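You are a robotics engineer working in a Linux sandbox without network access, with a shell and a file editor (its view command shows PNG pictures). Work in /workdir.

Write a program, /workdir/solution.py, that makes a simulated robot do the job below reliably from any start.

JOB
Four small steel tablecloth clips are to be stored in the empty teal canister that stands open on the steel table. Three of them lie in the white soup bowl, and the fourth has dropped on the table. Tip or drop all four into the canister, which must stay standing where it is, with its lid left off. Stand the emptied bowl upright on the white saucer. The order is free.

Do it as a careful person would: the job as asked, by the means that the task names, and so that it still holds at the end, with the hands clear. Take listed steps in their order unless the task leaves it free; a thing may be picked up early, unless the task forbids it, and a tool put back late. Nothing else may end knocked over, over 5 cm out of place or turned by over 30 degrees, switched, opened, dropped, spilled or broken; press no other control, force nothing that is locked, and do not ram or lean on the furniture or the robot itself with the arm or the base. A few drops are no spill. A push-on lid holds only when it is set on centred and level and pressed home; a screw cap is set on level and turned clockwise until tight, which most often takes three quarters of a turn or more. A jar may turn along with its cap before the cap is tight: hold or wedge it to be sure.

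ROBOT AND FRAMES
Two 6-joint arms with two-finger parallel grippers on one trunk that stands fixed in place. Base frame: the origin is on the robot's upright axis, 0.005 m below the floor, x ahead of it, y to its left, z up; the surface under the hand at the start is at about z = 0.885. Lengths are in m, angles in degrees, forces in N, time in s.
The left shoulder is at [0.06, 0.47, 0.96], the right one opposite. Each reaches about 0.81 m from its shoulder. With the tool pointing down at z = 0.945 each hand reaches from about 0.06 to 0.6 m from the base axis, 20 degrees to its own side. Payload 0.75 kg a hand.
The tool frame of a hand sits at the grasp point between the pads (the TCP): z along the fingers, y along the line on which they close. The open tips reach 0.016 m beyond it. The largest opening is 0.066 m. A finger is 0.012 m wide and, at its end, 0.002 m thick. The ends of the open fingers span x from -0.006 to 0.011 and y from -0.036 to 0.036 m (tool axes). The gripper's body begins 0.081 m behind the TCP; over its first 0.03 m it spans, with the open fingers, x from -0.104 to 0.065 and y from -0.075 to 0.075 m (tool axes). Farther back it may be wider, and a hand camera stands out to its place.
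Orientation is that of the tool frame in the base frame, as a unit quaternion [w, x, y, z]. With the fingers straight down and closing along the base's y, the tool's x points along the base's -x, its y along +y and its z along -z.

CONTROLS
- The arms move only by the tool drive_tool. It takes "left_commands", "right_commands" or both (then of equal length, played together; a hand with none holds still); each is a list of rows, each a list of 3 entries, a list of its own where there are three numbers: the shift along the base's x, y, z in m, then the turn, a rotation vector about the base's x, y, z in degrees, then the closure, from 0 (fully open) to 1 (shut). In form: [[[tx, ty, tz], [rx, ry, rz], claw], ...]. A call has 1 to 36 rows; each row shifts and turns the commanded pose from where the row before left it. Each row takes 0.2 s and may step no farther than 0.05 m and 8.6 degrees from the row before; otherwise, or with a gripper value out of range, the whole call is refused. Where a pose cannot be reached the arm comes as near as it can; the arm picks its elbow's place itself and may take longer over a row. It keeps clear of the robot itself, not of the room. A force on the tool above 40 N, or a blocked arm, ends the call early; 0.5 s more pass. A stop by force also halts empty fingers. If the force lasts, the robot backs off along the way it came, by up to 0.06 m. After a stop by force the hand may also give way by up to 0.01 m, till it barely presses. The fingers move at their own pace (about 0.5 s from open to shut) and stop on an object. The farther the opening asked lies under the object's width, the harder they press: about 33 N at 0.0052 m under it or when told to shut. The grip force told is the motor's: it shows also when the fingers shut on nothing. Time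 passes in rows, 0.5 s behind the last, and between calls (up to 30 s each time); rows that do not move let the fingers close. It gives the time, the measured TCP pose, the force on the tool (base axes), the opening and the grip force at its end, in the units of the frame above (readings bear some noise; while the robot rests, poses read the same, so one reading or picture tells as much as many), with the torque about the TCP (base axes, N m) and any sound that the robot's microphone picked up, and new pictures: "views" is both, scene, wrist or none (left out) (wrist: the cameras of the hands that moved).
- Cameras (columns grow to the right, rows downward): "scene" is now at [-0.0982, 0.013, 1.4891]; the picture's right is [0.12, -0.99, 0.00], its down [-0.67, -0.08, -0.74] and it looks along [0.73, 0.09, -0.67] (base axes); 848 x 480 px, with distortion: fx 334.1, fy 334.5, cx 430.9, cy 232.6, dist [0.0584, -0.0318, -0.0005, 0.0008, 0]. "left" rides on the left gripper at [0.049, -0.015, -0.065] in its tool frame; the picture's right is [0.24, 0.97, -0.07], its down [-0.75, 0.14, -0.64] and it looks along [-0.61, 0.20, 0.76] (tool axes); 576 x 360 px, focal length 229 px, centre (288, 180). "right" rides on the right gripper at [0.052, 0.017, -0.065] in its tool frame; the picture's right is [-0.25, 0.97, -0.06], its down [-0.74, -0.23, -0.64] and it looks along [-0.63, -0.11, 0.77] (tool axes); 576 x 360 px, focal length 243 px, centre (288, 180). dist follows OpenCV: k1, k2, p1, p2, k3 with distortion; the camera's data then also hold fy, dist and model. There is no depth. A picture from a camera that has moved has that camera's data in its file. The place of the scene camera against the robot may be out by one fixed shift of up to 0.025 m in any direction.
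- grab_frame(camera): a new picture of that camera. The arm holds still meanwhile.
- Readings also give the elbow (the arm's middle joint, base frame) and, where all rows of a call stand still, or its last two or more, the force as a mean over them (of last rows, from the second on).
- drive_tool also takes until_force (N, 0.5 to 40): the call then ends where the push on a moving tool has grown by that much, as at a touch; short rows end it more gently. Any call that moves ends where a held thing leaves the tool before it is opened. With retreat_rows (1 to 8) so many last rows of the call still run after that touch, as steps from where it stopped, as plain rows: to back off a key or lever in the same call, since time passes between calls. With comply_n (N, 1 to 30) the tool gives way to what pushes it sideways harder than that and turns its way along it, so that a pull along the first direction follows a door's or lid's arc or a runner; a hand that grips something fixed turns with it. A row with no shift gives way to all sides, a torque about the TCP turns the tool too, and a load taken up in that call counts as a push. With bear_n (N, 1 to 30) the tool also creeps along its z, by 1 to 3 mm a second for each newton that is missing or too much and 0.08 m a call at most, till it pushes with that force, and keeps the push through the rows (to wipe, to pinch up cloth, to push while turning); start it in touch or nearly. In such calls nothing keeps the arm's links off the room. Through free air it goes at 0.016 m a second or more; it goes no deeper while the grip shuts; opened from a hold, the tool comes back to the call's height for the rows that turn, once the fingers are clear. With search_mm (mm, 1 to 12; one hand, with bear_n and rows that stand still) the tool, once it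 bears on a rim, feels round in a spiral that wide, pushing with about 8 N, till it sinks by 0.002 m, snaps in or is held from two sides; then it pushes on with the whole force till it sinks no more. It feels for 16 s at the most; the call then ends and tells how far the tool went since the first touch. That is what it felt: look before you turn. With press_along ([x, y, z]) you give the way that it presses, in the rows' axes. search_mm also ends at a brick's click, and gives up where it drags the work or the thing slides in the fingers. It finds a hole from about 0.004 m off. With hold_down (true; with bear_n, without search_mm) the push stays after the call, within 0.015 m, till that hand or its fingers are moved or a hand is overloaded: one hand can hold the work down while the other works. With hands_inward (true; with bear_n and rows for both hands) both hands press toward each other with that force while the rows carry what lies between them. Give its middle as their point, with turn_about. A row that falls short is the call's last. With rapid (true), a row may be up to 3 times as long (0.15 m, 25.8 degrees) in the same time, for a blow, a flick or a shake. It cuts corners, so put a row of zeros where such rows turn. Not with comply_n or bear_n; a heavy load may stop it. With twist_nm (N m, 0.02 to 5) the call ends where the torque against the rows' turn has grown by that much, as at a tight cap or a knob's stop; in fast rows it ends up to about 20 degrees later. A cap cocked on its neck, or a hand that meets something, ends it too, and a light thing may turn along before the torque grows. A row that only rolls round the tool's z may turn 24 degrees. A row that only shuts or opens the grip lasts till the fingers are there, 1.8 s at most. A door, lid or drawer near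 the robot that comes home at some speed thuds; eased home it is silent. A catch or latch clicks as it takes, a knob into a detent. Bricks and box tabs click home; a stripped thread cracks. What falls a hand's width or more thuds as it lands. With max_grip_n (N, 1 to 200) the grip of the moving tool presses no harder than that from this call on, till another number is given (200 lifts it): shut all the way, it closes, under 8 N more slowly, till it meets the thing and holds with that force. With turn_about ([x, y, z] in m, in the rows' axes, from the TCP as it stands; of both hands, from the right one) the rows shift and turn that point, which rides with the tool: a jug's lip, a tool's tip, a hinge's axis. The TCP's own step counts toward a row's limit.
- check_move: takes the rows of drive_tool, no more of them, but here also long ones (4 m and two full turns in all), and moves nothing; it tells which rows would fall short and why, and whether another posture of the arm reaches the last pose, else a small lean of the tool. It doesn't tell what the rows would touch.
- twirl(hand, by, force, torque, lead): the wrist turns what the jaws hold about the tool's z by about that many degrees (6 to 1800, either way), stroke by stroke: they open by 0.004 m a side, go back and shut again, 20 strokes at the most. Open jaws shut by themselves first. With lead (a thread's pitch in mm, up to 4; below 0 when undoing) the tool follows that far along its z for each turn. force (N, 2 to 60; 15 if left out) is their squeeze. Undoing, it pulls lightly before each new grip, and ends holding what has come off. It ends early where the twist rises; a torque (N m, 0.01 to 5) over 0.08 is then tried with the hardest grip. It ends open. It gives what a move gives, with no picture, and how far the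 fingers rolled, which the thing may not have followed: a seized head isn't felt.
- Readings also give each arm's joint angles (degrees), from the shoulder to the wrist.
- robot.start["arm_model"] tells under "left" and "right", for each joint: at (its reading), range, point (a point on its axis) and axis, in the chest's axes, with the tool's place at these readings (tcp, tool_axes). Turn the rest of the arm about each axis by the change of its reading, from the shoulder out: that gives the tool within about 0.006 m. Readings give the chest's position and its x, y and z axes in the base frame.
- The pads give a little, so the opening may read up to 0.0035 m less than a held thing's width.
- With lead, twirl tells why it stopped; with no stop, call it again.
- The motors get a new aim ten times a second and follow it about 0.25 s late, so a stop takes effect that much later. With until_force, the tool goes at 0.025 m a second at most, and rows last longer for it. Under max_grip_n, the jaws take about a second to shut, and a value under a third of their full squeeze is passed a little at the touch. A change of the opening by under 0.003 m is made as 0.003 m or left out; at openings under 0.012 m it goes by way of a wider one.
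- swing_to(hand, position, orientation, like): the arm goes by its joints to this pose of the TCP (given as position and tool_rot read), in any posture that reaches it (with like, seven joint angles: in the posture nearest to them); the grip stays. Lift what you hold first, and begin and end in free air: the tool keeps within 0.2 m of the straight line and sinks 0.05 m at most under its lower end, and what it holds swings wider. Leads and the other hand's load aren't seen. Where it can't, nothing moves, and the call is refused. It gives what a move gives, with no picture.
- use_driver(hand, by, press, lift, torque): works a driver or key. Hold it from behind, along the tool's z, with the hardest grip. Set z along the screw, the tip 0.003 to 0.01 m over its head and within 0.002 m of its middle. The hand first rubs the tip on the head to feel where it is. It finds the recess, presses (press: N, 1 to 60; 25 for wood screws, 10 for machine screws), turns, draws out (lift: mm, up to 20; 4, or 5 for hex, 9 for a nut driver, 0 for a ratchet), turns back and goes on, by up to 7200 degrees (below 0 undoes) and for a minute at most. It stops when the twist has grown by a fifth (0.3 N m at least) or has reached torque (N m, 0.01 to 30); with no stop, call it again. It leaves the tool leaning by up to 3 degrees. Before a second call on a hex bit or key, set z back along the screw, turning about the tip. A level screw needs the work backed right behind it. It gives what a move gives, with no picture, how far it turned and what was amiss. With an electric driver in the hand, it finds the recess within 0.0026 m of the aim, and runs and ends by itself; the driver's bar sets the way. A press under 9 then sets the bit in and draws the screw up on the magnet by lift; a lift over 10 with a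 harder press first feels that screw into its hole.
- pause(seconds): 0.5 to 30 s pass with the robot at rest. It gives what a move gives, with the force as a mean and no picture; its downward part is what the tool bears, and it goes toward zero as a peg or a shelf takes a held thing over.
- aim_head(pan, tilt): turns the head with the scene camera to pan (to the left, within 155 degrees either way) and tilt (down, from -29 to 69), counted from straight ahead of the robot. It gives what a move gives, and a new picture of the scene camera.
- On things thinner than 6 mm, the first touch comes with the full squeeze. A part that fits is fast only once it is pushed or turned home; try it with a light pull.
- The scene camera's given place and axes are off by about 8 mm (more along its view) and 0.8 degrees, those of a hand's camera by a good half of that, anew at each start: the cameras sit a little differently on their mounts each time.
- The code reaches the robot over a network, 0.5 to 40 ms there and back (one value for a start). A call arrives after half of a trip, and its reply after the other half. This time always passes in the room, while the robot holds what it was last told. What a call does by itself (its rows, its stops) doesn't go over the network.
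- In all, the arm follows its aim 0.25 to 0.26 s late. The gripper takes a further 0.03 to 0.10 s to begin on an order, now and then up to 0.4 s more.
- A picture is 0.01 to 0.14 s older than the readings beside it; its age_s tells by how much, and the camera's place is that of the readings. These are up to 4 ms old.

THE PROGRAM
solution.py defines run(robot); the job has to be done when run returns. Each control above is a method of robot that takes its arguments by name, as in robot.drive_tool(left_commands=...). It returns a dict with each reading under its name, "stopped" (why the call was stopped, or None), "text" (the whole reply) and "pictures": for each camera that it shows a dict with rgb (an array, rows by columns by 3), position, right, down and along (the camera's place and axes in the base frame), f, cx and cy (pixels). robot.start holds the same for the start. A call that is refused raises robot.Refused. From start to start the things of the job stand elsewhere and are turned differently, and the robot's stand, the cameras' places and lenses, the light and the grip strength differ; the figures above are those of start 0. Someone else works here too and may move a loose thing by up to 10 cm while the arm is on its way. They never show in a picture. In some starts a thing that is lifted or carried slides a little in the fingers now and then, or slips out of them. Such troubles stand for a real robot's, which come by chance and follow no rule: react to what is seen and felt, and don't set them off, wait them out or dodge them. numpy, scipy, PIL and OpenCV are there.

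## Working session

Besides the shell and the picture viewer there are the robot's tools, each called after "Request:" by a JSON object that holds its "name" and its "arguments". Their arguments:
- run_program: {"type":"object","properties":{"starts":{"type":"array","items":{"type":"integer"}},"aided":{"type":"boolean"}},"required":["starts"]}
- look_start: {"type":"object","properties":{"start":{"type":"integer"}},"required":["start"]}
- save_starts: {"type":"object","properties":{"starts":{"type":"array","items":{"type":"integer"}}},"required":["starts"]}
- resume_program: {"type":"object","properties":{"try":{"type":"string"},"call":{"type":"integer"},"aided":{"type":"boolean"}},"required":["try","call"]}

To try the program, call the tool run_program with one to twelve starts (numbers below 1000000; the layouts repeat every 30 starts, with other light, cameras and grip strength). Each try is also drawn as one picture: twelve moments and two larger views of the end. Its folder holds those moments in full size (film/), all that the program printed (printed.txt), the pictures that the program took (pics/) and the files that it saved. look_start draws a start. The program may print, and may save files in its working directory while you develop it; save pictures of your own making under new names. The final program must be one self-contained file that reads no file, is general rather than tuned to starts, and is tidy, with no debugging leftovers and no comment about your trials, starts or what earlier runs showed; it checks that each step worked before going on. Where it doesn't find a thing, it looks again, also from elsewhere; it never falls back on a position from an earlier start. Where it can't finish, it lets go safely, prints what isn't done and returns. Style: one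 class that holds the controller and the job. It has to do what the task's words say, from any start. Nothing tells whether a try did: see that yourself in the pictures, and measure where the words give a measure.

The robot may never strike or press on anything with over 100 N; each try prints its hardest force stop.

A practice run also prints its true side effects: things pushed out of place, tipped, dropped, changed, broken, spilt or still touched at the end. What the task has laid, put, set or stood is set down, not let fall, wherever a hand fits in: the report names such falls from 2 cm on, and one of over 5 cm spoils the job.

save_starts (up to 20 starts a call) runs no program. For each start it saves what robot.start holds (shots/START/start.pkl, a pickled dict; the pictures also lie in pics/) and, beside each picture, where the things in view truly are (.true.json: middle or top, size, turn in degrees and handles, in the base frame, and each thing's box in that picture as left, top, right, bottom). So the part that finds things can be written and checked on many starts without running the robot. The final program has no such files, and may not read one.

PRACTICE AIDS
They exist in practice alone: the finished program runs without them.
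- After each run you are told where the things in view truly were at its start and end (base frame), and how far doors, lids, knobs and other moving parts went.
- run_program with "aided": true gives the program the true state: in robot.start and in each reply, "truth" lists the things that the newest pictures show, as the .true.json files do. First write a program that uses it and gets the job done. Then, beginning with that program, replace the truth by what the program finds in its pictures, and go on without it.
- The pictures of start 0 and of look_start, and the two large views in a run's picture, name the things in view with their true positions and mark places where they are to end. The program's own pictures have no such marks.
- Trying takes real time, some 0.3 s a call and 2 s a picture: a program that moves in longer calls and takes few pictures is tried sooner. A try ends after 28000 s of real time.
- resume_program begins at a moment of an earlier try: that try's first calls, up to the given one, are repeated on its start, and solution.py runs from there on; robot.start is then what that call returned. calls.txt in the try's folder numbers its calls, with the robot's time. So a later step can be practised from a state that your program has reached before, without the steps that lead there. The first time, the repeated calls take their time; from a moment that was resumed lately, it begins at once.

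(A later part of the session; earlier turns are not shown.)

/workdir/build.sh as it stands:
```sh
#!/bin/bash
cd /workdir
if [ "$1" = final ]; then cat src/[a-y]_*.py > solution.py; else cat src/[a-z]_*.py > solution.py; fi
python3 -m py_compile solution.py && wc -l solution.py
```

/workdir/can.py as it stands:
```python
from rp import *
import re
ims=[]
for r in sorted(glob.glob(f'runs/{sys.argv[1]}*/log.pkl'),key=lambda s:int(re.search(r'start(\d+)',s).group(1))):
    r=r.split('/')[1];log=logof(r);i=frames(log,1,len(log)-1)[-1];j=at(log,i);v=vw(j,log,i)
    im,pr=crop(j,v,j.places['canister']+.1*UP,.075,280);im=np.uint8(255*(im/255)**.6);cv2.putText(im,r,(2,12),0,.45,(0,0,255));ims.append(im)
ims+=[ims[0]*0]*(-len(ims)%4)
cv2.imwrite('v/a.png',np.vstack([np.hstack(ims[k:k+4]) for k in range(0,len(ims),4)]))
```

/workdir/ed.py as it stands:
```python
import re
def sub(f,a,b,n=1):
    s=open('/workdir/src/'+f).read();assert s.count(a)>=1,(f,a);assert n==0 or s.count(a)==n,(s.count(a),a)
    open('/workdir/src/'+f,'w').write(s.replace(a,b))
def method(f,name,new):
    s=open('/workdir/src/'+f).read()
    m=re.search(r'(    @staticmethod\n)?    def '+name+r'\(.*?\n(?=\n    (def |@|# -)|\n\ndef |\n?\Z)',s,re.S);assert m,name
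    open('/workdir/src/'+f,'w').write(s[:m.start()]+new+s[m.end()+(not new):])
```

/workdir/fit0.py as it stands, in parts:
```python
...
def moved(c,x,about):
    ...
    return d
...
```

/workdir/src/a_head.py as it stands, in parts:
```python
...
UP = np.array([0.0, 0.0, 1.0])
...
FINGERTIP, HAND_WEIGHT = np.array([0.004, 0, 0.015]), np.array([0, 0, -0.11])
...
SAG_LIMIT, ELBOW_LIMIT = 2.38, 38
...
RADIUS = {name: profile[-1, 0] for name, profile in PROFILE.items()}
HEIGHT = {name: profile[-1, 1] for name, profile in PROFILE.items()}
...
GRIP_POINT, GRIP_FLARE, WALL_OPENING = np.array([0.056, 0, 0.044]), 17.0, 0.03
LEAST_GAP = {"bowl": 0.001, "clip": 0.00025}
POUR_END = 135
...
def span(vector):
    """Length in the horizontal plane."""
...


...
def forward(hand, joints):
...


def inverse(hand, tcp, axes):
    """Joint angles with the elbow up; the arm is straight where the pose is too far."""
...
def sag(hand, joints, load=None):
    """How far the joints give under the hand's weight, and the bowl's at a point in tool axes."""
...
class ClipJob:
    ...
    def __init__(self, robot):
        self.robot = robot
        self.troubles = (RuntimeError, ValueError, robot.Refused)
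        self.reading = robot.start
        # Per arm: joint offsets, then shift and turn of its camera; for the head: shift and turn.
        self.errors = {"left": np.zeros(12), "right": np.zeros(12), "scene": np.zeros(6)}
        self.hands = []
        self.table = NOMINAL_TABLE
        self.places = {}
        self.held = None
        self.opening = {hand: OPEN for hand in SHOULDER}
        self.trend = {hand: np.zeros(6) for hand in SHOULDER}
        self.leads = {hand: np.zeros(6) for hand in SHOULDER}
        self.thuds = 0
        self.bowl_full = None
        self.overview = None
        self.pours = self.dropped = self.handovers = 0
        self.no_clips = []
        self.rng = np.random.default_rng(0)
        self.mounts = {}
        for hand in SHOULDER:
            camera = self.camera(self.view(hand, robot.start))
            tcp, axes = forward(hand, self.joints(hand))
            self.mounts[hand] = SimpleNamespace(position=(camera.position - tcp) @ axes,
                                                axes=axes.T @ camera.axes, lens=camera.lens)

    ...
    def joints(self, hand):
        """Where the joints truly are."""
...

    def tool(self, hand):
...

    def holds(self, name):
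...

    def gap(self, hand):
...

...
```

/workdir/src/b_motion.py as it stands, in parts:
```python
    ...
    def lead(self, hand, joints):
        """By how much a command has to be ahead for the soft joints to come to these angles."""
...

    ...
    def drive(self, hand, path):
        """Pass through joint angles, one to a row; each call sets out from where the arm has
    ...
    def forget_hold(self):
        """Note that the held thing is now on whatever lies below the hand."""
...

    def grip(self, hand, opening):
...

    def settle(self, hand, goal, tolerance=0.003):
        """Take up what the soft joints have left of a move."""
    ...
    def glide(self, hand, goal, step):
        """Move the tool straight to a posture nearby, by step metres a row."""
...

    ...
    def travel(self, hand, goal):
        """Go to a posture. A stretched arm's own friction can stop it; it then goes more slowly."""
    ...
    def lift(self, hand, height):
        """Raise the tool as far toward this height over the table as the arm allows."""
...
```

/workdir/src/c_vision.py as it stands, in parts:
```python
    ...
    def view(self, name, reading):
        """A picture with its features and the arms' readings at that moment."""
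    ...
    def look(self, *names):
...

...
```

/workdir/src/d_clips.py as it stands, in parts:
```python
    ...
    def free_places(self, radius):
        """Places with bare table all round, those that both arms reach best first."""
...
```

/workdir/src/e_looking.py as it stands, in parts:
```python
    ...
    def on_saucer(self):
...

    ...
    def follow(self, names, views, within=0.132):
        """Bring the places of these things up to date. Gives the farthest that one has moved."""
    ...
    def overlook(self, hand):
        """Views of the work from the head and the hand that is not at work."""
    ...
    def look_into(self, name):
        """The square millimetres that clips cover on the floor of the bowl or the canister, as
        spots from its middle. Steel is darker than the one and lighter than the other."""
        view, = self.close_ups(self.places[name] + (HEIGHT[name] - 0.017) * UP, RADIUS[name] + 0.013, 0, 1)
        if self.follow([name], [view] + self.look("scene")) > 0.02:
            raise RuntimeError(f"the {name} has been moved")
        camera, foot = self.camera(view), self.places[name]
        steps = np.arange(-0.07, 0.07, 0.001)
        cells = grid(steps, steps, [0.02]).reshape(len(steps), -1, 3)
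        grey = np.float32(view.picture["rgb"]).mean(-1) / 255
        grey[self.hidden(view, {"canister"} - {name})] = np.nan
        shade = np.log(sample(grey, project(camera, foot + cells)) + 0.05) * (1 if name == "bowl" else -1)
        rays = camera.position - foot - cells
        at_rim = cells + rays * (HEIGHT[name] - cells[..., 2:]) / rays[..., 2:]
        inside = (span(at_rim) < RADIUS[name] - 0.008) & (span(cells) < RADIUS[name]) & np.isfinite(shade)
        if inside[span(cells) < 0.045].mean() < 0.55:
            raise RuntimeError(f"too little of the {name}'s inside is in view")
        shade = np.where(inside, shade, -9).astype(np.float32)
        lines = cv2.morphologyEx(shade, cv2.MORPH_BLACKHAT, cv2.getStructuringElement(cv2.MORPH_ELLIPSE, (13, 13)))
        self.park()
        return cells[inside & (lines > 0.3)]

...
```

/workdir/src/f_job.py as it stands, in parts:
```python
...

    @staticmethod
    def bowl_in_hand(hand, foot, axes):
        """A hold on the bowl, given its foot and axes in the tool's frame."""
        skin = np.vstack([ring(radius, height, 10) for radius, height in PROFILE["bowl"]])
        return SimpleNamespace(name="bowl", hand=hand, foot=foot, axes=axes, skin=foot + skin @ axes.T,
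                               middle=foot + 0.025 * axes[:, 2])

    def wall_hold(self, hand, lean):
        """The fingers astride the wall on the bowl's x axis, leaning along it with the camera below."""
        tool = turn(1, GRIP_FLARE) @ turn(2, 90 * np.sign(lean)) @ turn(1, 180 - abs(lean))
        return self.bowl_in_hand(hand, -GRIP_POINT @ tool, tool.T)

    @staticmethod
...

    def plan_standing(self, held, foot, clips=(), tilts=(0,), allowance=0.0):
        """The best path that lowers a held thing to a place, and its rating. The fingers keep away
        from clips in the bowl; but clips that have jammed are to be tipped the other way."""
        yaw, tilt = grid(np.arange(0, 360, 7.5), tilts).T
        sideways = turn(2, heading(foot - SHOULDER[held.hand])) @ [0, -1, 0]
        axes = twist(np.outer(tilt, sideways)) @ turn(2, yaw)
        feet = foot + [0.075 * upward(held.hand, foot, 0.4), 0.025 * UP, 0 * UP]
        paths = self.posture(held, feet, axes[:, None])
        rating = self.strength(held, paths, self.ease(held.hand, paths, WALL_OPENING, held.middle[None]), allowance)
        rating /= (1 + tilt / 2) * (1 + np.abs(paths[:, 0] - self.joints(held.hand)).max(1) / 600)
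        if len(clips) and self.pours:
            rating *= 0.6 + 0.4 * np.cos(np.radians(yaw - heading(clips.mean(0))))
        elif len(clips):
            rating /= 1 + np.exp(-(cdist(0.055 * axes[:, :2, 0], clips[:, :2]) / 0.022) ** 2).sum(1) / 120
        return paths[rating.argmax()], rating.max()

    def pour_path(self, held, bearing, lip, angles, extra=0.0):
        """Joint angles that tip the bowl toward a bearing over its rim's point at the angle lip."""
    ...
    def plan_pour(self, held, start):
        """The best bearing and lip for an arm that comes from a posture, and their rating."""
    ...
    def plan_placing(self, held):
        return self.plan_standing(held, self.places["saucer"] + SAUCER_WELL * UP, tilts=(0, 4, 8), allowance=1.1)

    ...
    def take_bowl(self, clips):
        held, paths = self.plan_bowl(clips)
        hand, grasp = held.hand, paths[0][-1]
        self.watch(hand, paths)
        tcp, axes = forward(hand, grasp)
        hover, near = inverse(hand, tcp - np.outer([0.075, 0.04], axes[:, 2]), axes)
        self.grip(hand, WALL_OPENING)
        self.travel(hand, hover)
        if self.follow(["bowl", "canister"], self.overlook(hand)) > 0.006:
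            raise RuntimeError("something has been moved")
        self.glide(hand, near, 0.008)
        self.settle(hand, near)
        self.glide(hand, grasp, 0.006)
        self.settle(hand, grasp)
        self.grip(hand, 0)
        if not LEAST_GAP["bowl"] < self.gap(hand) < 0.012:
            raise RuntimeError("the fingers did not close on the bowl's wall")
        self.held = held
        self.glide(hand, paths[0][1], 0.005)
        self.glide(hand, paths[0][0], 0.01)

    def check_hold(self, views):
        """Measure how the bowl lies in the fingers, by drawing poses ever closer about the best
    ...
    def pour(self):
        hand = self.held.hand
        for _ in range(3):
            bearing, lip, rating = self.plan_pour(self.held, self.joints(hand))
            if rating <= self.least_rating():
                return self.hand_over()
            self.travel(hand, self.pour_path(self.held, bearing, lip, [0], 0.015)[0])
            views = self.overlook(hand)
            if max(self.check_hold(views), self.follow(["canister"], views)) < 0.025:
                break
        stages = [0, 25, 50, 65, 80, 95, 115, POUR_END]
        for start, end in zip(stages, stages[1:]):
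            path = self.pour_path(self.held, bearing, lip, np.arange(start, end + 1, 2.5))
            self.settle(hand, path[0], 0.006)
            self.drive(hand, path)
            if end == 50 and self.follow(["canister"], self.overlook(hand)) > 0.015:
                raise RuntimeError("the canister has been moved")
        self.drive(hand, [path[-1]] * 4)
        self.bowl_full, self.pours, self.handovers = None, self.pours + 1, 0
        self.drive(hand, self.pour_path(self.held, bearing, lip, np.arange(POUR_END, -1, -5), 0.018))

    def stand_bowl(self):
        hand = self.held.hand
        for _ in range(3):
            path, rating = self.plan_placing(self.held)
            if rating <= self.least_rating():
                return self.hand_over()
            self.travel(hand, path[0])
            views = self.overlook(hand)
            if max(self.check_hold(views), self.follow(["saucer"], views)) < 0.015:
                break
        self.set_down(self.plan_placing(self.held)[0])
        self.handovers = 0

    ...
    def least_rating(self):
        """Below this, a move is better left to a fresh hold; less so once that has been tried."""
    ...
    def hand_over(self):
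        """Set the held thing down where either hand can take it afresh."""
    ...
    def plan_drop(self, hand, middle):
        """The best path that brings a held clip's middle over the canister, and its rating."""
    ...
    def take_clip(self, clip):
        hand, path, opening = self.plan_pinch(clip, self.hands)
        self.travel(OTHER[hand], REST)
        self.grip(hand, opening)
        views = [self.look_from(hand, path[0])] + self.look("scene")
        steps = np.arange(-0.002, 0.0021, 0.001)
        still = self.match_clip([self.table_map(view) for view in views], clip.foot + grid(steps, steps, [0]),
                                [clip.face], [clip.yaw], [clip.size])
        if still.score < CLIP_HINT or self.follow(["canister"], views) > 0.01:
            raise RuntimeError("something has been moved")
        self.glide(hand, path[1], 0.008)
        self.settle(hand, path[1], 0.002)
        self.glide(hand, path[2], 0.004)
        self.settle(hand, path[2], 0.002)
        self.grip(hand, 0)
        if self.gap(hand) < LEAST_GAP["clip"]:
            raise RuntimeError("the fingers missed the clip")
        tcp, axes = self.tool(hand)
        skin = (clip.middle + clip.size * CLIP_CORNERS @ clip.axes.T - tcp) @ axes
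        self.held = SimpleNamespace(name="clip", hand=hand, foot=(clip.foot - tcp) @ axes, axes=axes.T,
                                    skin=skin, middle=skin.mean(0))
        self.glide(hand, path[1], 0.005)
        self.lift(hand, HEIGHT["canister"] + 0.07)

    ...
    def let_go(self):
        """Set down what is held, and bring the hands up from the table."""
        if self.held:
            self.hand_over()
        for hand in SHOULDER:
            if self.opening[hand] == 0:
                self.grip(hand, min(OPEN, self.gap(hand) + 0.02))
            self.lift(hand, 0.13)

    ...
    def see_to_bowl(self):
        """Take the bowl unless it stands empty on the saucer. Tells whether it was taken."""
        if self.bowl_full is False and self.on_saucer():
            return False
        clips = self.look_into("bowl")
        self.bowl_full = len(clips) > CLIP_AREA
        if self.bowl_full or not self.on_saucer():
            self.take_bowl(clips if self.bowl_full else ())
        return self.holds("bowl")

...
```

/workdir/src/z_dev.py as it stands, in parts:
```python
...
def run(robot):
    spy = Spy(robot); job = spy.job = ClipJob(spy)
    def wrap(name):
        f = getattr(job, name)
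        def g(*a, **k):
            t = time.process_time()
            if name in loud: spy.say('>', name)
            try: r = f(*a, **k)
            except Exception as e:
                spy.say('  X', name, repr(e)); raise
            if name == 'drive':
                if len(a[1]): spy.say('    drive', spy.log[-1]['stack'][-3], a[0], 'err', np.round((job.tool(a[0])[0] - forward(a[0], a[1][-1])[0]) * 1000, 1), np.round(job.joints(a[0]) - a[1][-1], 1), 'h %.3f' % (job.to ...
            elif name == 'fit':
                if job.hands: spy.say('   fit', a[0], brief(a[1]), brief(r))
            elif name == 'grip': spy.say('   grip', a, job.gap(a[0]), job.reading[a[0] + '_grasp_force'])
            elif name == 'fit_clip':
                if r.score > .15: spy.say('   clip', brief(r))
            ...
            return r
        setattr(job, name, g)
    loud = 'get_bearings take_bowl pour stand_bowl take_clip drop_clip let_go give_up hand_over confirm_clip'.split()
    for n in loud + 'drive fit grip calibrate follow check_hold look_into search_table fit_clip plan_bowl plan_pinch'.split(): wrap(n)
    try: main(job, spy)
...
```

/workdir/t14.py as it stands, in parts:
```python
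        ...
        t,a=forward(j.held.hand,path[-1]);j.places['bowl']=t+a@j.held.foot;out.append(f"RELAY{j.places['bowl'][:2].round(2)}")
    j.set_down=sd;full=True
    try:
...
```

```bash
cd /workdir && python3 - <<'E'
from ed import *
sub('a_head.py','''LEAST_GAP = {''','''# With less of the wall between the fingers the bowl is taken afresh; with less gap a thing is gone.
LEAST_BITE = 0.017
LEAST_GAP = {''')
sub('a_head.py','''        self.held = None
''','''        self.held = self.way_back = None
''')
sub('a_head.py','''        self.bowl_full = None
''','''        self.bowl_full, self.bowl_stood = None, False
''')
method('b_motion.py','strength','''    @staticmethod
    def strength(held, paths, rating, lifting=True):
        """Lower the ratings of paths on which the arm can hardly lift the bowl, or hardly carry it."""
        possible = rating > 0
        if held.name == "bowl":
            spare = SAG_LIMIT - sag(held.hand, paths[possible], held.middle)[..., 1].max(-1)
            bend = paths[possible][..., 2].min(-1) - ELBOW_LIMIT
            if not lifting:
                spare, bend = spare + 0.25, bend + 4
            rating[possible] = np.min([rating[possible], spare / 0.22, bend / 16], 0)
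        return rating
''')
sub('f_job.py','tilts=(0,), allowance=0.0','tilts=(0,), lifting=True')
sub('f_job.py','held.middle[None]), allowance)','held.middle[None]), lifting)')
sub('f_job.py','(1 + tilt / 2) *','(1 + tilt / 5) *')
sub('f_job.py','tilts=(0, 4, 8), allowance=1.1','tilts=(0, 4, 8, 12), lifting=False')
sub('f_job.py','''        self.held = held
        self.glide(hand, paths[0][1], 0.005)
        self.glide(hand, paths[0][0], 0.01)
''','''        self.held, self.way_back, self.bowl_stood = held, paths[0], False
        self.glide(hand, paths[0][1], 0.005)
        self.glide(hand, paths[0][0], 0.01)
        self.check_work([])
''')
sub('f_job.py','''        if self.follow(["bowl", "canister"], self.overlook(hand)) > 0.006:''','''        if self.follow(["bowl", "canister"], self.look("scene", *set(self.hands) - {hand})) > 0.006:''')
method('e_looking.py','overlook','')
method('f_job.py','pour','''    def check_work(self, names):
        """See whether a held bowl has slid or one of these things has been moved, and how far."""
        views = self.look("scene", *self.hands)
        if not self.holds("bowl"):
            return self.follow(names, views)
        return max(self.check_hold(views), self.follow(names, [view for view in views if view.name != self.held.hand]))

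    def hold_is_poor(self, leniency=0.0):
        """Whether the bowl has slid too far toward the fingertips; after fresh holds, less will do."""
        bite = HEIGHT["bowl"] - (FINGERTIP - self.held.foot) @ self.held.axes[:, 2]
        return bite < LEAST_BITE - leniency - 0.003 * self.handovers

    def pour(self):
        hand = self.held.hand
        for _ in range(3):
            bearing, lip, rating = self.plan_pour(self.held, self.joints(hand))
            if rating <= self.least_rating() or self.hold_is_poor():
                return self.hand_over(nearby=self.hold_is_poor())
            self.travel(hand, self.pour_path(self.held, bearing, lip, [0], 0.012)[0])
            if self.check_work(["canister"]) < 0.02 and not self.hold_is_poor():
                break
        else:
            raise RuntimeError("the bowl does not stay as it is in the fingers")
        stages = [0, 25, 50, 65, 80, 95, 115, POUR_END]
        for start, end in zip(stages, stages[1:]):
            path = self.pour_path(self.held, bearing, lip, np.arange(start, end + 1, 2.5))
            self.settle(hand, path[0], 0.006)
            self.drive(hand, path)
            if end == 50 and (self.check_work(["canister"]) > 0.025 or self.hold_is_poor(0.005)):
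                self.drive(hand, self.pour_path(self.held, bearing, lip, np.arange(end, -1, -5), 0.018))
                raise RuntimeError("the bowl has slid or the canister has been moved")
        self.drive(hand, [path[-1]] * 4)
        self.bowl_full, self.pours, self.handovers = None, self.pours + 1, 0
        self.drive(hand, self.pour_path(self.held, bearing, lip, np.arange(POUR_END, -1, -5), 0.018))
        self.check_work([])
''')
sub('f_job.py','''                self.drive(hand, self.pour_path(self.held, bearing, lip, np.arange(end, -1, -5), 0.018))
''','')
method('f_job.py','stand_bowl','''    def carry(self, plan, names, least):
        """Bring the held thing to the start of a planned path, planning anew if it slides or one
        of these things is moved. Gives the path, or None if it is not rated above least."""
        path, rating = plan()
        for _ in range(4):
            if rating <= least:
                return None
            self.travel(self.held.hand, path[0])
            self.check_work(names)
            path, rating = plan()
            if rating > least / 2 and np.abs(path[0] - self.joints(self.held.hand)).max() < 14:
                return path
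        raise RuntimeError(f"the {self.held.name} does not get over its place")

    def stand_bowl(self):
        if self.hold_is_poor(0.007):
            return self.hand_over(nearby=True)
        path = self.carry(lambda: self.plan_placing(self.held), ["saucer"], self.least_rating())
        if path is None:
            return self.hand_over()
        self.set_down(path)
        self.bowl_stood, self.handovers = True, 0
''')
method('f_job.py','set_down','''    def lower(self, hand, goal):
        """Let the tool sink to a posture, and on till something bears what it holds."""
        aim, axes = forward(hand, goal)
        for _ in range(7):
            before = self.tool(hand)[0][2]
            try:
                self.glide(hand, inverse(hand, np.append(aim[:2], min(aim[2], before - 0.007)), axes), 0.003)
            except RuntimeError:
                if not self.held:
                    raise
                if before > aim[2] + 0.007:
                    continue
            if before - self.tool(hand)[0][2] < 0.003:
                break
        if abs(self.tool(hand)[0][2] - aim[2]) > 0.02:
            raise RuntimeError(f"the {self.held.name} does not come to rest at the right height")

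    def set_down(self, path):
        """Lower the held thing along a path, let go and draw back."""
        hand = self.held.hand
        self.travel(hand, path[0])
        self.glide(hand, path[1], 0.008)
        self.settle(hand, path[1], 0.006)
        self.lower(hand, path[2])
        tcp, axes = self.tool(hand)
        self.forget_hold()
        self.leads[hand] = self.lead(hand, self.joints(hand))
        for _ in range(2):
            self.grip(hand, self.gap(hand) + 0.011)
        self.glide(hand, inverse(hand, tcp - 0.075 * axes[:, 2], axes), 0.007)
''')
method('f_job.py','hand_over','''    def hand_over(self, nearby=False):
        """Set the held thing down to be taken afresh: close by, or where both hands reach it,
        or else the way it came."""
        self.handovers += 1
        hand, bowl = self.held.hand, self.holds("bowl")
        places = self.free_places(0.062 if bowl else 0.05)[::3] + [self.places["bowl"]] * bowl
        if nearby:
            tcp, axes = self.tool(hand)
            places.sort(key=lambda place: span(tcp + axes @ self.held.foot - place))
        for place in places[:30]:
            path = self.carry(lambda: self.plan_standing(self.held, place, lifting=not nearby), [], 0.3)
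            if path is not None:
                return self.set_down(path)
        tcp, axes = forward(hand, self.way_back)
        sunk = self.table - (tcp[-1] + self.held.skin @ axes[-1].T)[:, 2].min()
        self.set_down(inverse(hand, tcp + max(0, sunk) * UP, axes))
''')
sub('f_job.py','''        self.glide(hand, path[1], 0.005)
        self.lift(hand, HEIGHT["canister"] + 0.07)''','''        self.way_back = path
        self.glide(hand, path[1], 0.005)
        self.lift(hand, HEIGHT["canister"] + 0.07)''')
sub('f_job.py','''        for _ in range(3):
            path, rating = self.plan_drop(hand, self.held.middle)
            if rating <= self.least_rating():
                return self.hand_over()
            self.travel(hand, path[0])
            if self.follow(["canister"], self.look("scene", hand)) < 0.004:
                break
''','''        path = self.carry(lambda: self.plan_drop(hand, self.held.middle), ["canister"], self.least_rating())
        if path is None:
            return self.hand_over()
        self.travel(hand, path[0])
''')
sub('f_job.py','''        if self.held:
            self.hand_over()''','''        if self.held:
            self.hand_over(nearby=True)''')
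sub('f_job.py','''        if self.bowl_full is False and self.on_saucer():
            return False''','''        if self.bowl_full is False and self.bowl_stood and self.on_saucer():
            return False''')
sub('f_job.py','''if self.bowl_full or not self.on_saucer():''','''if self.bowl_full or not (self.bowl_stood and self.on_saucer()):''')
sub('f_job.py','"""Take the bowl unless it stands empty on the saucer.','"""Take the bowl unless it has been stood empty on the saucer.')
sub('f_job.py','''        views = self.look("scene", *self.hands)
        if not self.holds("bowl"):
            return self.follow(names, views)
        return max(self.check_hold(views), self.follow(names, [view for view in views if view.name != self.held.hand]))''','''        hand = self.held.hand
        if self.holds("clip"):
            return self.follow(names, self.look("scene", hand))
        views = self.look("scene", *self.hands)
        return max(self.check_hold(views), self.follow(names, [view for view in views if view.name != hand]))''')
sub('e_looking.py','''        if inside[span(cells) < 0.045].mean() < 0.55:''','''        if inside[span(cells) < 0.045].mean() < (0.55 if name == "bowl" else 0.2):''')
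sub('z_dev.py','check_hold look_into','check_hold hold_is_poor look_into')
E
./build.sh; python3 can.py 013; sed -i 's/    j.set_down=sd;/    j.carry=lambda plan,n,least:(lambda p,r:p if r>least else None)(*plan());j.set_down=sd;/' t14.py; python3 t14.py 0;python3 t14.py .07
```

```text
1493 solution.py
4 r 38 take 0.92 pour 160 195 0.47 place 0.91
10 r -38 take 0.89 pour 340 165 0.36 place 0.91
17 r -20 take 0.92 RELAY[ 0.39 -0.04] l 30 take 0.9 pour 40 180 0.88 place 0.88
23 r 38 take 0.92 pour 150 195 0.46 place 0.9
28 r 20 take 0.92 RELAY[ 0.35 -0.07] l 30 take 0.89 pour 40 180 0.87 place 0.91
29 r 46 take 0.7 pour 140 165 0.91 place 0.46
4 bowl [ 0.48 -0.17] r 38 take 0.92 pour 160 195 0.47 place 0.91
15 saucer [ 0.74 -0.13] r 20 take 0.94 pour 130 195 0.31 RELAY[ 0.38 -0.17] r 38 take 0.91 place 0.11
17 bowl [ 0.57 -0.1 ] r 20 take 0.91 RELAY[ 0.39 -0.04] l 30 take 0.9 pour 40 180 0.88 place 0.88
26 canister [0.47 0.04] r 38 take 0.92 pour 140 195 0.45 place 0.9
29 saucer [0.61 0.11] r 20 take 0.93 pour 140 195 0.54 RELAY[ 0.32 -0.14] l 38 take 0.68 place 0.88
```

View /workdir/v/a.png

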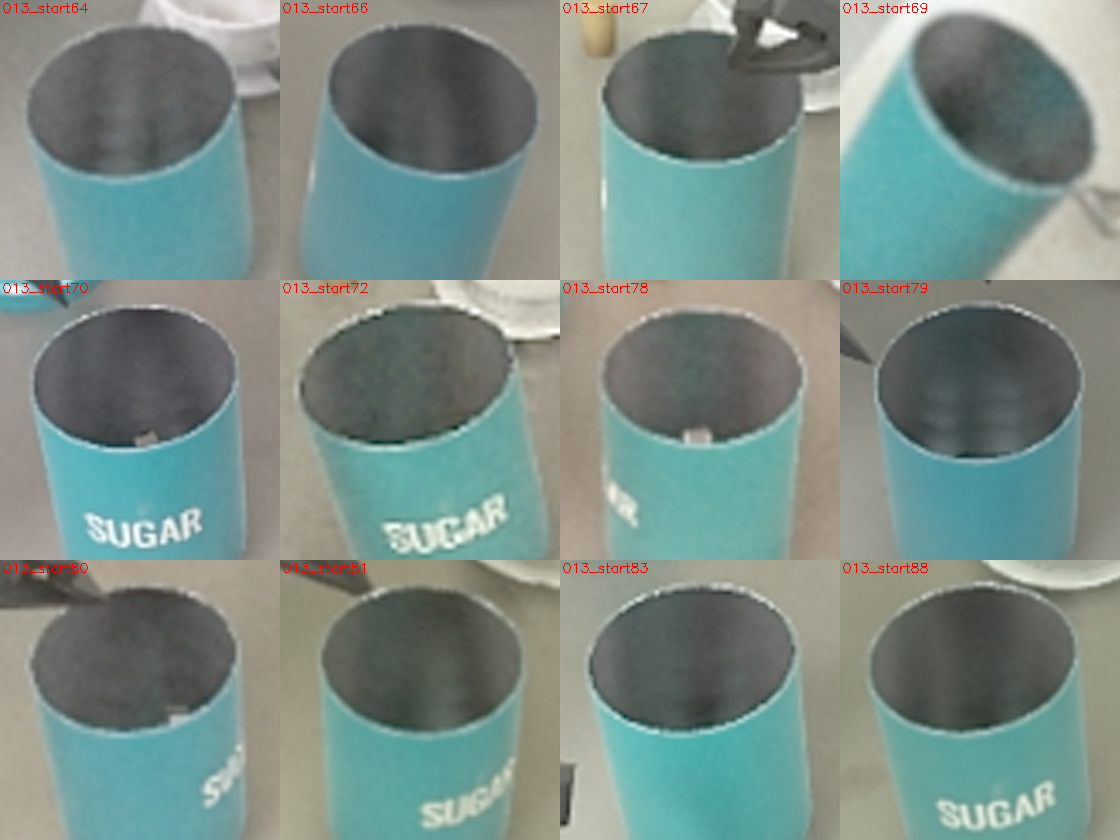

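```bash
cd /workdir && python3 - <<'E'
from ed import *
sub('e_looking.py','self.places[name] + (HEIGHT[name] - 0.017) * UP, RADIUS[name] + 0.013, 0, 1','self.places[name] + HEIGHT[name] * UP, RADIUS[name] + 0.008, 0, 1')
E
./build.sh; sed -i "s/i=frames(log,1,len(log)-1)\[-1\]/i=frames(log,1,len(log)-1)[-2]/; s/    r=r.split('\/')\[1\];log/    r=r.split('\/')[1]\n    if sys.argv[2:] and r[9:] not in sys.argv[2:]: continue\n    log/" can.py; python3 can.py 013 64 83 66 67 78
```

```text
1493 solution.py
```

View /workdir/v/a.png

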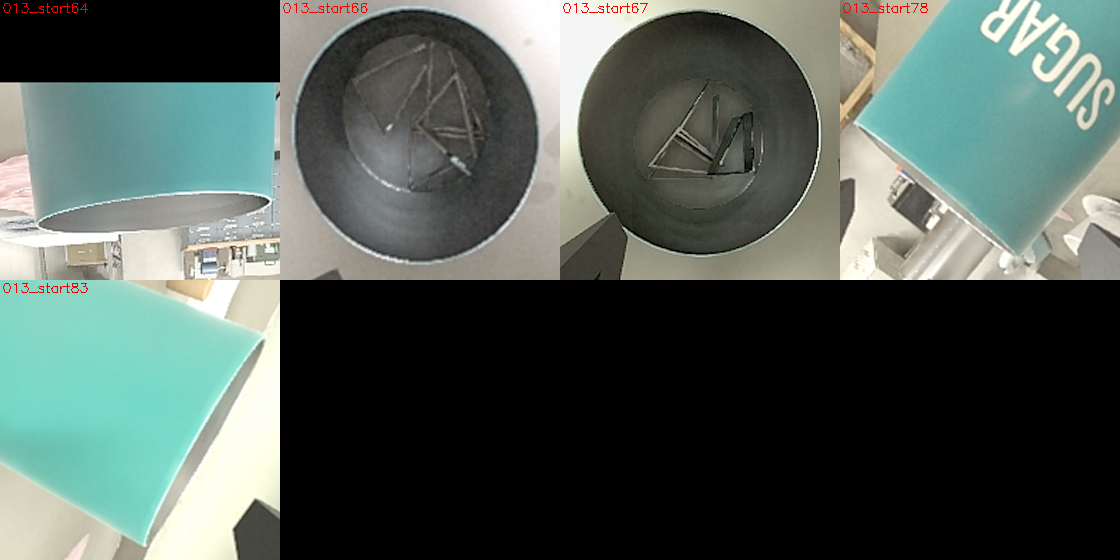

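Request:
{"name": "run_program", "arguments": {"starts": [69,81,72,78,84,85,86,87,89,90,91,92]}}

```text
start 69: the program ran to its end; ended at 294 s after 148 calls; force stops 0; side effects: none; picture: runs/019_start69/film.png
truly, at the start (base frame, m): tablecloth clip middle [0.535, 0.112, 0.917], turned -119.0 degrees; canister middle [0.404, 0.271, 0.948], turned 94.0 degrees; tablecloth clip middle [0.562, 0.132, 0.909], turned -65.0 degrees; tablecloth clip middle [0.534, 0.131, 0.895], turned 51.0 degrees; tablecloth clip middle [0.518, 0.397, 0.887], turned 61.0 degrees; soup bowl middle [0.54, 0.13, 0.91], turned -95.0 degrees; saucer middle [0.72, 0.253, 0.889], turned -87.0 degrees
truly, at the end (base frame, m): tablecloth clip middle [0.406, 0.245, 0.891], turned -51.0 degrees; canister middle [0.404, 0.271, 0.948], turned 94.0 degrees; tablecloth clip middle [0.399, 0.29, 0.927], turned -26.0 degrees; tablecloth clip middle [0.382, 0.279, 0.9], turned 136.0 degrees; tablecloth clip middle [0.407, 0.244, 0.918], turned -121.0 degrees; soup bowl middle [0.723, 0.253, 0.919], turned -133.0 degrees; saucer middle [0.72, 0.253, 0.889], turned -87.0 degrees
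The bowl stands empty on the saucer, and no clip is to be seen on the table.

start 81: the program ran to its end; ended at 287 s after 145 calls; force stops 0; side effects: none; picture: runs/019_start81/film.png
truly, at the start (base frame, m): tablecloth clip middle [0.448, -0.2, 0.911], turned -161.0 degrees; canister middle [0.35, 0.004, 0.952], turned -55.0 degrees; tablecloth clip middle [0.436, -0.198, 0.902], turned -64.0 degrees; tablecloth clip middle [0.43, -0.206, 0.899], turned -57.0 degrees; tablecloth clip middle [0.419, 0.22, 0.891], turned 21.0 degrees; soup bowl middle [0.436, -0.205, 0.913], turned -91.0 degrees; saucer middle [0.599, -0.094, 0.892], turned -85.0 degrees; stained napkin middle [0.453, 0.474, 0.886], its own corners [[0.229, 0.58, 0.885], [0.341, 0.252, 0.885], [0.677, 0.365, 0.885], [0.565, 0.699, 0.886]], 99% lying open
truly, at the end (base frame, m): tablecloth clip middle [0.33, 0.023, 0.893], turned 43.0 degrees; canister middle [0.349, 0.004, 0.952], turned -55.0 degrees; tablecloth clip middle [0.372, 0.017, 0.895], turned 69.0 degrees; tablecloth clip middle [0.348, -0.014, 0.895], turned -9.0 degrees; tablecloth clip middle [0.347, -0.011, 0.908], turned -151.0 degrees; soup bowl middle [0.6, -0.093, 0.922], turned -109.0 degrees; saucer middle [0.599, -0.094, 0.892], turned -85.0 degrees; napkin middle [0.436, -0.496, 0.885], its own corners [[0.269, -0.291, 0.887], [0.236, -0.653, 0.885], [0.594, -0.693, 0.885], [0.628, -0.331, 0.886]], 100% lying open; stained napkin middle [0.453, 0.474, 0.886], its own corners [[0.229, 0.58, 0.885], [0.341, 0.252, 0.885], [0.677, 0.365, 0.885], [0.565, 0.699, 0.886]], 99% lying open
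The bowl stands empty on the saucer, and no clip is to be seen on the table.

start 72: the program ran to its end; ended at 330 s after 172 calls; force stops 0; side effects: none; picture: runs/019_start72/film.png
truly, at the start (base frame, m): tablecloth clip middle [0.485, 0.019, 0.915], turned -135.0 degrees; canister middle [0.402, 0.195, 0.95], turned -69.0 degrees; tablecloth clip middle [0.501, 0.059, 0.912], turned -28.0 degrees; tablecloth clip middle [0.474, 0.048, 0.898], turned 67.0 degrees; tablecloth clip middle [0.463, 0.308, 0.89], turned -122.0 degrees; soup bowl middle [0.48, 0.048, 0.912], turned -89.0 degrees; saucer middle [0.635, 0.173, 0.891], turned 9.0 degrees; napkin middle [0.488, -0.242, 0.883], its own corners [[0.316, -0.042, 0.885], [0.293, -0.405, 0.884], [0.652, -0.434, 0.884], [0.675, -0.072, 0.884]], 100% lying open
truly, at the end (base frame, m): tablecloth clip middle [0.403, 0.207, 0.902], turned -103.0 degrees; canister middle [0.402, 0.195, 0.95], turned -69.0 degrees; tablecloth clip middle [0.41, 0.196, 0.894], turned -109.0 degrees; tablecloth clip middle [0.433, 0.195, 0.903], turned 100.0 degrees; tablecloth clip middle [0.42, 0.161, 0.919], turned -31.0 degrees; soup bowl middle [0.636, 0.173, 0.921], turned -56.0 degrees; saucer middle [0.635, 0.173, 0.891], turned 9.0 degrees; lid middle [0.616, 0.43, 0.905], turned -89.0 degrees; napkin middle [0.488, -0.242, 0.883], its own corners [[0.316, -0.042, 0.885], [0.293, -0.405, 0.884], [0.652, -0.434, 0.884], [0.675, -0.072, 0.884]], 100% lying open; stained napkin middle [0.478, 0.727, 0.884], its own corners [[0.251, 0.827, 0.884], [0.372, 0.503, 0.884], [0.705, 0.625, 0.884], [0.583, 0.956, 0.885]], 99% lying open
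Trying again: the bowl slipped out of the fingers
The bowl stands empty on the saucer, and no clip is to be seen on the table.

start 78: the program ran to its end; ended at 269 s after 139 calls; force stops 0; side effects: none; picture: runs/019_start78/film.png
truly, at the start (base frame, m): tablecloth clip middle [0.574, -0.282, 0.91], turned -103.0 degrees; canister middle [0.435, -0.017, 0.949], turned -164.0 degrees; tablecloth clip middle [0.551, -0.246, 0.922], turned -125.0 degrees; tablecloth clip middle [0.558, -0.267, 0.897], turned 13.0 degrees; tablecloth clip middle [0.35, 0.135, 0.889], turned -30.0 degrees; soup bowl middle [0.558, -0.265, 0.91], turned -84.0 degrees; saucer middle [0.698, -0.172, 0.89], turned -170.0 degrees; stained napkin middle [0.489, 0.411, 0.883], its own corners [[0.253, 0.488, 0.882], [0.406, 0.177, 0.882], [0.725, 0.332, 0.883], [0.57, 0.649, 0.884]], 99% lying open
truly, at the end (base frame, m): tablecloth clip middle [0.428, 0.011, 0.893], turned 149.0 degrees; canister middle [0.436, -0.017, 0.949], turned -163.0 degrees; tablecloth clip middle [0.466, -0.032, 0.899], turned -81.0 degrees; soup bowl middle [0.7, -0.172, 0.919], turned -100.0 degrees; saucer middle [0.698, -0.172, 0.89], turned -170.0 degrees; stained napkin middle [0.489, 0.411, 0.883], its own corners [[0.253, 0.488, 0.882], [0.406, 0.177, 0.882], [0.725, 0.332, 0.883], [0.57, 0.649, 0.884]], 99% lying open; napkin middle [0.595, -0.553, 0.882], its own corners [[0.404, -0.371, 0.884], [0.417, -0.735, 0.883], [0.777, -0.728, 0.882], [0.764, -0.365, 0.883]], 100% lying open
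The bowl stands empty on the saucer, and no clip is to be seen on the table.

start 84: the program ran to its end; ended at 376 s after 197 calls; force stops 0; side effects: none; picture: runs/019_start84/film.png
truly, at the start (base frame, m): tablecloth clip middle [0.545, -0.297, 0.916], turned -109.0 degrees; canister middle [0.422, -0.08, 0.946], turned 2.0 degrees; tablecloth clip middle [0.567, -0.275, 0.907], turned -56.0 degrees; tablecloth clip middle [0.54, -0.279, 0.893], turned 51.0 degrees; tablecloth clip middle [0.357, 0.023, 0.885], turned 45.0 degrees; soup bowl middle [0.545, -0.278, 0.907], turned -84.0 degrees; saucer middle [0.703, -0.175, 0.886], turned 15.0 degrees; stained napkin middle [0.484, 0.399, 0.879], its own corners [[0.25, 0.479, 0.879], [0.399, 0.166, 0.879], [0.72, 0.317, 0.879], [0.569, 0.636, 0.88]], 99% lying open
truly, at the end (base frame, m): tablecloth clip middle [0.452, -0.086, 0.908], turned 48.0 degrees; canister middle [0.419, -0.07, 0.946], turned 3.0 degrees; soup bowl middle [0.705, -0.176, 0.916], turned -151.0 degrees; saucer middle [0.703, -0.175, 0.886], turned 15.0 degrees; stained napkin middle [0.484, 0.399, 0.879], its own corners [[0.25, 0.479, 0.879], [0.399, 0.166, 0.879], [0.72, 0.317, 0.879], [0.569, 0.636, 0.88]], 99% lying open; napkin middle [0.578, -0.566, 0.879], its own corners [[0.39, -0.382, 0.88], [0.398, -0.746, 0.879], [0.758, -0.744, 0.879], [0.75, -0.38, 0.88]], 100% lying open
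Trying again: something has been moved
The bowl stands empty on the saucer, and no clip is to be seen on the table.

start 85: the program ran to its end; ended at 288 s after 149 calls; force stops 0; side effects: none; picture: runs/019_start85/film.png
truly, at the start (base frame, m): tablecloth clip middle [0.488, -0.164, 0.899], turned -100.0 degrees; canister middle [0.318, 0.058, 0.952], turned 24.0 degrees; tablecloth clip middle [0.465, -0.162, 0.909], turned -51.0 degrees; tablecloth clip middle [0.489, -0.132, 0.899], turned 12.0 degrees; tablecloth clip middle [0.483, 0.194, 0.891], turned 170.0 degrees; soup bowl middle [0.477, -0.152, 0.914], turned -88.0 degrees; saucer middle [0.518, 0.027, 0.893], turned 1.0 degrees; stained napkin middle [0.456, 0.527, 0.886], its own corners [[0.226, 0.62, 0.885], [0.357, 0.299, 0.885], [0.686, 0.431, 0.886], [0.554, 0.759, 0.887]], 99% lying open; napkin middle [0.494, -0.442, 0.885], its own corners [[0.316, -0.247, 0.887], [0.303, -0.61, 0.886], [0.663, -0.629, 0.886], [0.676, -0.266, 0.886]], 100% lying open
truly, at the end (base frame, m): tablecloth clip middle [0.303, 0.05, 0.896], turned -125.0 degrees; canister middle [0.318, 0.058, 0.952], turned 24.0 degrees; tablecloth clip middle [0.297, 0.032, 0.912], turned 52.0 degrees; tablecloth clip middle [0.326, 0.08, 0.895], turned -28.0 degrees; tablecloth clip middle [0.328, 0.039, 0.903], turned 120.0 degrees; soup bowl middle [0.521, 0.028, 0.923], turned -123.0 degrees; saucer middle [0.518, 0.027, 0.893], turned 1.0 degrees; stained napkin middle [0.456, 0.527, 0.886], its own corners [[0.226, 0.62, 0.885], [0.357, 0.299, 0.885], [0.686, 0.431, 0.886], [0.554, 0.759, 0.887]], 99% lying open; napkin middle [0.494, -0.442, 0.885], its own corners [[0.316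, -0.247, 0.887], [0.303, -0.61, 0.886], [0.663, -0.629, 0.886], [0.676, -0.266, 0.886]], 100% lying open
The bowl stands empty on the saucer, and no clip is to be seen on the table.

start 86: the program ran to its end; ended at 379 s after 207 calls; force stops 0; side effects: none; picture: runs/019_start86/film.png
truly, at the start (base frame, m): tablecloth clip middle [0.512, -0.189, 0.915], turned 80.0 degrees; canister middle [0.404, 0.01, 0.954], turned -132.0 degrees; tablecloth clip middle [0.508, -0.176, 0.927], turned -70.0 degrees; tablecloth clip middle [0.515, -0.195, 0.901], turned -161.0 degrees; tablecloth clip middle [0.323, 0.175, 0.893], turned -96.0 degrees; soup bowl middle [0.516, -0.191, 0.915], turned -87.0 degrees; saucer middle [0.681, -0.184, 0.894], turned -176.0 degrees; stained napkin middle [0.482, 0.487, 0.888], its own corners [[0.251, 0.576, 0.887], [0.387, 0.258, 0.887], [0.714, 0.396, 0.887], [0.577, 0.72, 0.888]], 99% lying open
truly, at the end (base frame, m): tablecloth clip middle [0.416, 0.016, 0.897], turned 80.0 degrees; canister middle [0.404, 0.01, 0.954], turned -132.0 degrees; tablecloth clip middle [0.396, 0.022, 0.904], turned -104.0 degrees; tablecloth clip middle [0.391, 0.01, 0.897], turned 18.0 degrees; tablecloth clip middle [0.422, -0.013, 0.919], turned -63.0 degrees; soup bowl middle [0.681, -0.183, 0.924], turned -154.0 degrees; saucer middle [0.681, -0.184, 0.894], turned -176.0 degrees; stained napkin middle [0.482, 0.487, 0.888], its own corners [[0.251, 0.576, 0.887], [0.387, 0.258, 0.887], [0.714, 0.396, 0.887], [0.577, 0.72, 0.888]], 99% lying open; napkin middle [0.538, -0.481, 0.887], its own corners [[0.356, -0.289, 0.889], [0.35, -0.653, 0.887], [0.71, -0.665, 0.887], [0.717, -0.302, 0.888]],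 100% lying open
Trying again: the bowl has slid or the canister has been moved
The bowl stands empty on the saucer, and no clip is to be seen on the table.

start 87: the program ran to its end; ended at 297 s after 151 calls; force stops 0; side effects: none; picture: runs/019_start87/film.png
truly, at the start (base frame, m): tablecloth clip middle [0.498, -0.247, 0.884], turned -104.0 degrees; canister middle [0.423, -0.073, 0.938], turned -143.0 degrees; tablecloth clip middle [0.475, -0.243, 0.895], turned -54.0 degrees; tablecloth clip middle [0.501, -0.215, 0.884], turned 8.0 degrees; tablecloth clip middle [0.424, 0.147, 0.876], turned -8.0 degrees; soup bowl middle [0.488, -0.234, 0.899], turned -92.0 degrees; saucer middle [0.647, -0.226, 0.878], turned 174.0 degrees; stained napkin middle [0.514, 0.445, 0.871], its own corners [[0.292, 0.554, 0.871], [0.4, 0.225, 0.871], [0.737, 0.333, 0.871], [0.629, 0.669, 0.872]], 99% lying open; napkin middle [0.484, -0.524, 0.871], its own corners [[0.32, -0.317, 0.872], [0.282, -0.679, 0.871], [0.639, -0.723, 0.871], [0.678, -0.362, 0.871]], 100% lying open
truly, at the end (base frame, m): canister middle [0.423, -0.072, 0.938], turned -143.0 degrees; tablecloth clip middle [0.413, -0.101, 0.887], turned -75.0 degrees; soup bowl middle [0.654, -0.227, 0.908], turned -130.0 degrees; saucer middle [0.647, -0.226, 0.878], turned 174.0 degrees; napkin middle [0.484, -0.524, 0.871], its own corners [[0.32, -0.317, 0.872], [0.282, -0.679, 0.871], [0.639, -0.723, 0.871], [0.678, -0.362, 0.871]], 100% lying open; stained napkin middle [0.514, 0.445, 0.871], its own corners [[0.292, 0.554, 0.871], [0.4, 0.225, 0.871], [0.737, 0.333, 0.871], [0.629, 0.669, 0.872]], 99% lying open
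The bowl stands empty on the saucer, and no clip is to be seen on the table.

start 89: the program ran to its end; ended at 387 s after 196 calls; force stops 0; side effects: none; picture: runs/019_start89/film.png
truly, at the start (base frame, m): tablecloth clip middle [0.521, -0.143, 0.897], turned -148.0 degrees; canister middle [0.376, 0.025, 0.939], turned -55.0 degrees; tablecloth clip middle [0.49, -0.126, 0.894], turned -55.0 degrees; tablecloth clip middle [0.491, -0.126, 0.886], turned 117.0 degrees; tablecloth clip middle [0.498, 0.3, 0.878], turned 18.0 degrees; soup bowl middle [0.5, -0.13, 0.9], turned -85.0 degrees; saucer middle [0.601, 0.04, 0.879], turned -86.0 degrees; napkin middle [0.53, -0.419, 0.872], its own corners [[0.343, -0.232, 0.874], [0.347, -0.596, 0.872], [0.707, -0.598, 0.872], [0.703, -0.235, 0.873]], 100% lying open
truly, at the end (base frame, m): tablecloth clip middle [0.37, 0.052, 0.901], turned 93.0 degrees; canister middle [0.377, 0.025, 0.939], turned -55.0 degrees; tablecloth clip middle [0.388, 0.015, 0.882], turned -146.0 degrees; tablecloth clip middle [0.39, 0.009, 0.882], turned 34.0 degrees; tablecloth clip middle [0.38, 0.036, 0.899], turned 92.0 degrees; soup bowl middle [0.605, 0.038, 0.909], turned -139.0 degrees; saucer middle [0.601, 0.04, 0.879], turned -86.0 degrees; stained napkin middle [0.447, 0.547, 0.873], its own corners [[0.214, 0.63, 0.872], [0.359, 0.315, 0.872], [0.681, 0.462, 0.872], [0.535, 0.783, 0.873]], 99% lying open; napkin middle [0.53, -0.419, 0.872], its own corners [[0.343, -0.232, 0.874], [0.347, -0.596, 0.872], [0.707, -0.598, 0.872], [0.703, -0.235, 0.873]], 100% lying open
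The bowl stands empty on the saucer, and no clip is to be seen on the table.

start 90: the program ran to its end; ended at 284 s after 147 calls; force stops 0; side effects: none; picture: runs/019_start90/film.png
truly, at the start (base frame, m): tablecloth clip middle [0.471, -0.275, 0.925], turned -112.0 degrees; canister middle [0.288, -0.085, 0.953], turned -3.0 degrees; tablecloth clip middle [0.494, -0.253, 0.913], turned -57.0 degrees; tablecloth clip middle [0.466, -0.257, 0.9], turned 11.0 degrees; tablecloth clip middle [0.275, 0.085, 0.892], turned -139.0 degrees; soup bowl middle [0.472, -0.256, 0.914], turned -88.0 degrees; saucer middle [0.625, -0.168, 0.893], turned -88.0 degrees; stained napkin middle [0.456, 0.423, 0.886], its own corners [[0.228, 0.519, 0.886], [0.355, 0.197, 0.886], [0.686, 0.326, 0.886], [0.557, 0.654, 0.887]], 99% lying open
truly, at the end (base frame, m): canister middle [0.288, -0.086, 0.953], turned -3.0 degrees; tablecloth clip middle [0.302, -0.108, 0.911], turned 57.0 degrees; tablecloth clip middle [0.271, -0.107, 0.916], turned -92.0 degrees; tablecloth clip middle [0.302, -0.07, 0.911], turned -156.0 degrees; soup bowl middle [0.626, -0.168, 0.923], turned -62.0 degrees; saucer middle [0.625, -0.168, 0.893], turned -88.0 degrees; stained napkin middle [0.456, 0.423, 0.886], its own corners [[0.228, 0.519, 0.886], [0.355, 0.197, 0.886], [0.686, 0.326, 0.886], [0.557, 0.654, 0.887]], 99% lying open; napkin middle [0.486, -0.546, 0.886], its own corners [[0.31, -0.349, 0.887], [0.293, -0.713, 0.886], [0.653, -0.735, 0.886], [0.669, -0.372, 0.886]], 100% lying open
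The bowl stands empty on the saucer, and no clip is to be seen on the table.

start 91: the program ran to its end; ended at 389 s after 189 calls; force stops 0; side effects: none; picture: runs/019_start91/film.png
truly, at the start (base frame, m): tablecloth clip middle [0.53, -0.363, 0.913], turned -143.0 degrees; canister middle [0.464, -0.14, 0.955], turned 54.0 degrees; tablecloth clip middle [0.552, -0.334, 0.908], turned -58.0 degrees; tablecloth clip middle [0.517, -0.323, 0.902], turned 76.0 degrees; tablecloth clip middle [0.536, 0.082, 0.894], turned 95.0 degrees; soup bowl middle [0.526, -0.334, 0.916], turned -92.0 degrees; saucer middle [0.684, -0.236, 0.895], turned -8.0 degrees; stained napkin middle [0.549, 0.345, 0.888], its own corners [[0.326, 0.453, 0.888], [0.435, 0.124, 0.888], [0.772, 0.234, 0.888], [0.662, 0.569, 0.889]], 99% lying open
truly, at the end (base frame, m): canister middle [0.464, -0.141, 0.955], turned 54.0 degrees; soup bowl middle [0.687, -0.236, 0.925], turned -65.0 degrees; saucer middle [0.684, -0.236, 0.895], turned -8.0 degrees; napkin middle [0.523, -0.625, 0.888], its own corners [[0.358, -0.419, 0.889], [0.321, -0.78, 0.888], [0.679, -0.823, 0.888], [0.716, -0.461, 0.889]], 100% lying open; stained napkin middle [0.549, 0.345, 0.888], its own corners [[0.326, 0.453, 0.888], [0.435, 0.124, 0.888], [0.772, 0.234, 0.888], [0.662, 0.569, 0.889]], 99% lying open
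The bowl stands empty on the saucer, and no clip is to be seen on the table.

start 92: the program ran to its end; ended at 357 s after 180 calls; force stops 0; side effects: none; picture: runs/019_start92/film.png
truly, at the start (base frame, m): tablecloth clip middle [0.575, -0.256, 0.919], turned -114.0 degrees; canister middle [0.409, -0.148, 0.95], turned 108.0 degrees; tablecloth clip middle [0.554, -0.259, 0.91], turned -59.0 degrees; tablecloth clip middle [0.563, -0.279, 0.897], turned -156.0 degrees; tablecloth clip middle [0.339, 0.107, 0.889], turned 108.0 degrees; soup bowl middle [0.561, -0.268, 0.911], turned -83.0 degrees; saucer middle [0.667, -0.145, 0.89], turned -83.0 degrees; stained napkin middle [0.488, 0.408, 0.884], its own corners [[0.253, 0.484, 0.883], [0.407, 0.173, 0.883], [0.725, 0.33, 0.883], [0.569, 0.646, 0.884]], 99% lying open
truly, at the end (base frame, m): tablecloth clip middle [0.419, -0.119, 0.891], turned 162.0 degrees; canister middle [0.409, -0.148, 0.95], turned 108.0 degrees; tablecloth clip middle [0.428, -0.177, 0.893], turned -9.0 degrees; tablecloth clip middle [0.394, -0.142, 0.9], turned 109.0 degrees; tablecloth clip middle [0.408, -0.14, 0.911], turned 156.0 degrees; soup bowl middle [0.671, -0.145, 0.92], turned -115.0 degrees; saucer middle [0.667, -0.145, 0.89], turned -83.0 degrees; stained napkin middle [0.488, 0.408, 0.884], its own corners [[0.253, 0.484, 0.883], [0.407, 0.173, 0.883], [0.725, 0.33, 0.883], [0.569, 0.646, 0.884]], 99% lying open; napkin middle [0.599, -0.556, 0.883], its own corners [[0.407, -0.375, 0.885], [0.421, -0.738, 0.883], [0.782, -0.73, 0.883], [0.767, -0.367, 0.884]], 100% lying open
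The bowl stands empty on the saucer, and no clip is to be seen on the table.
```

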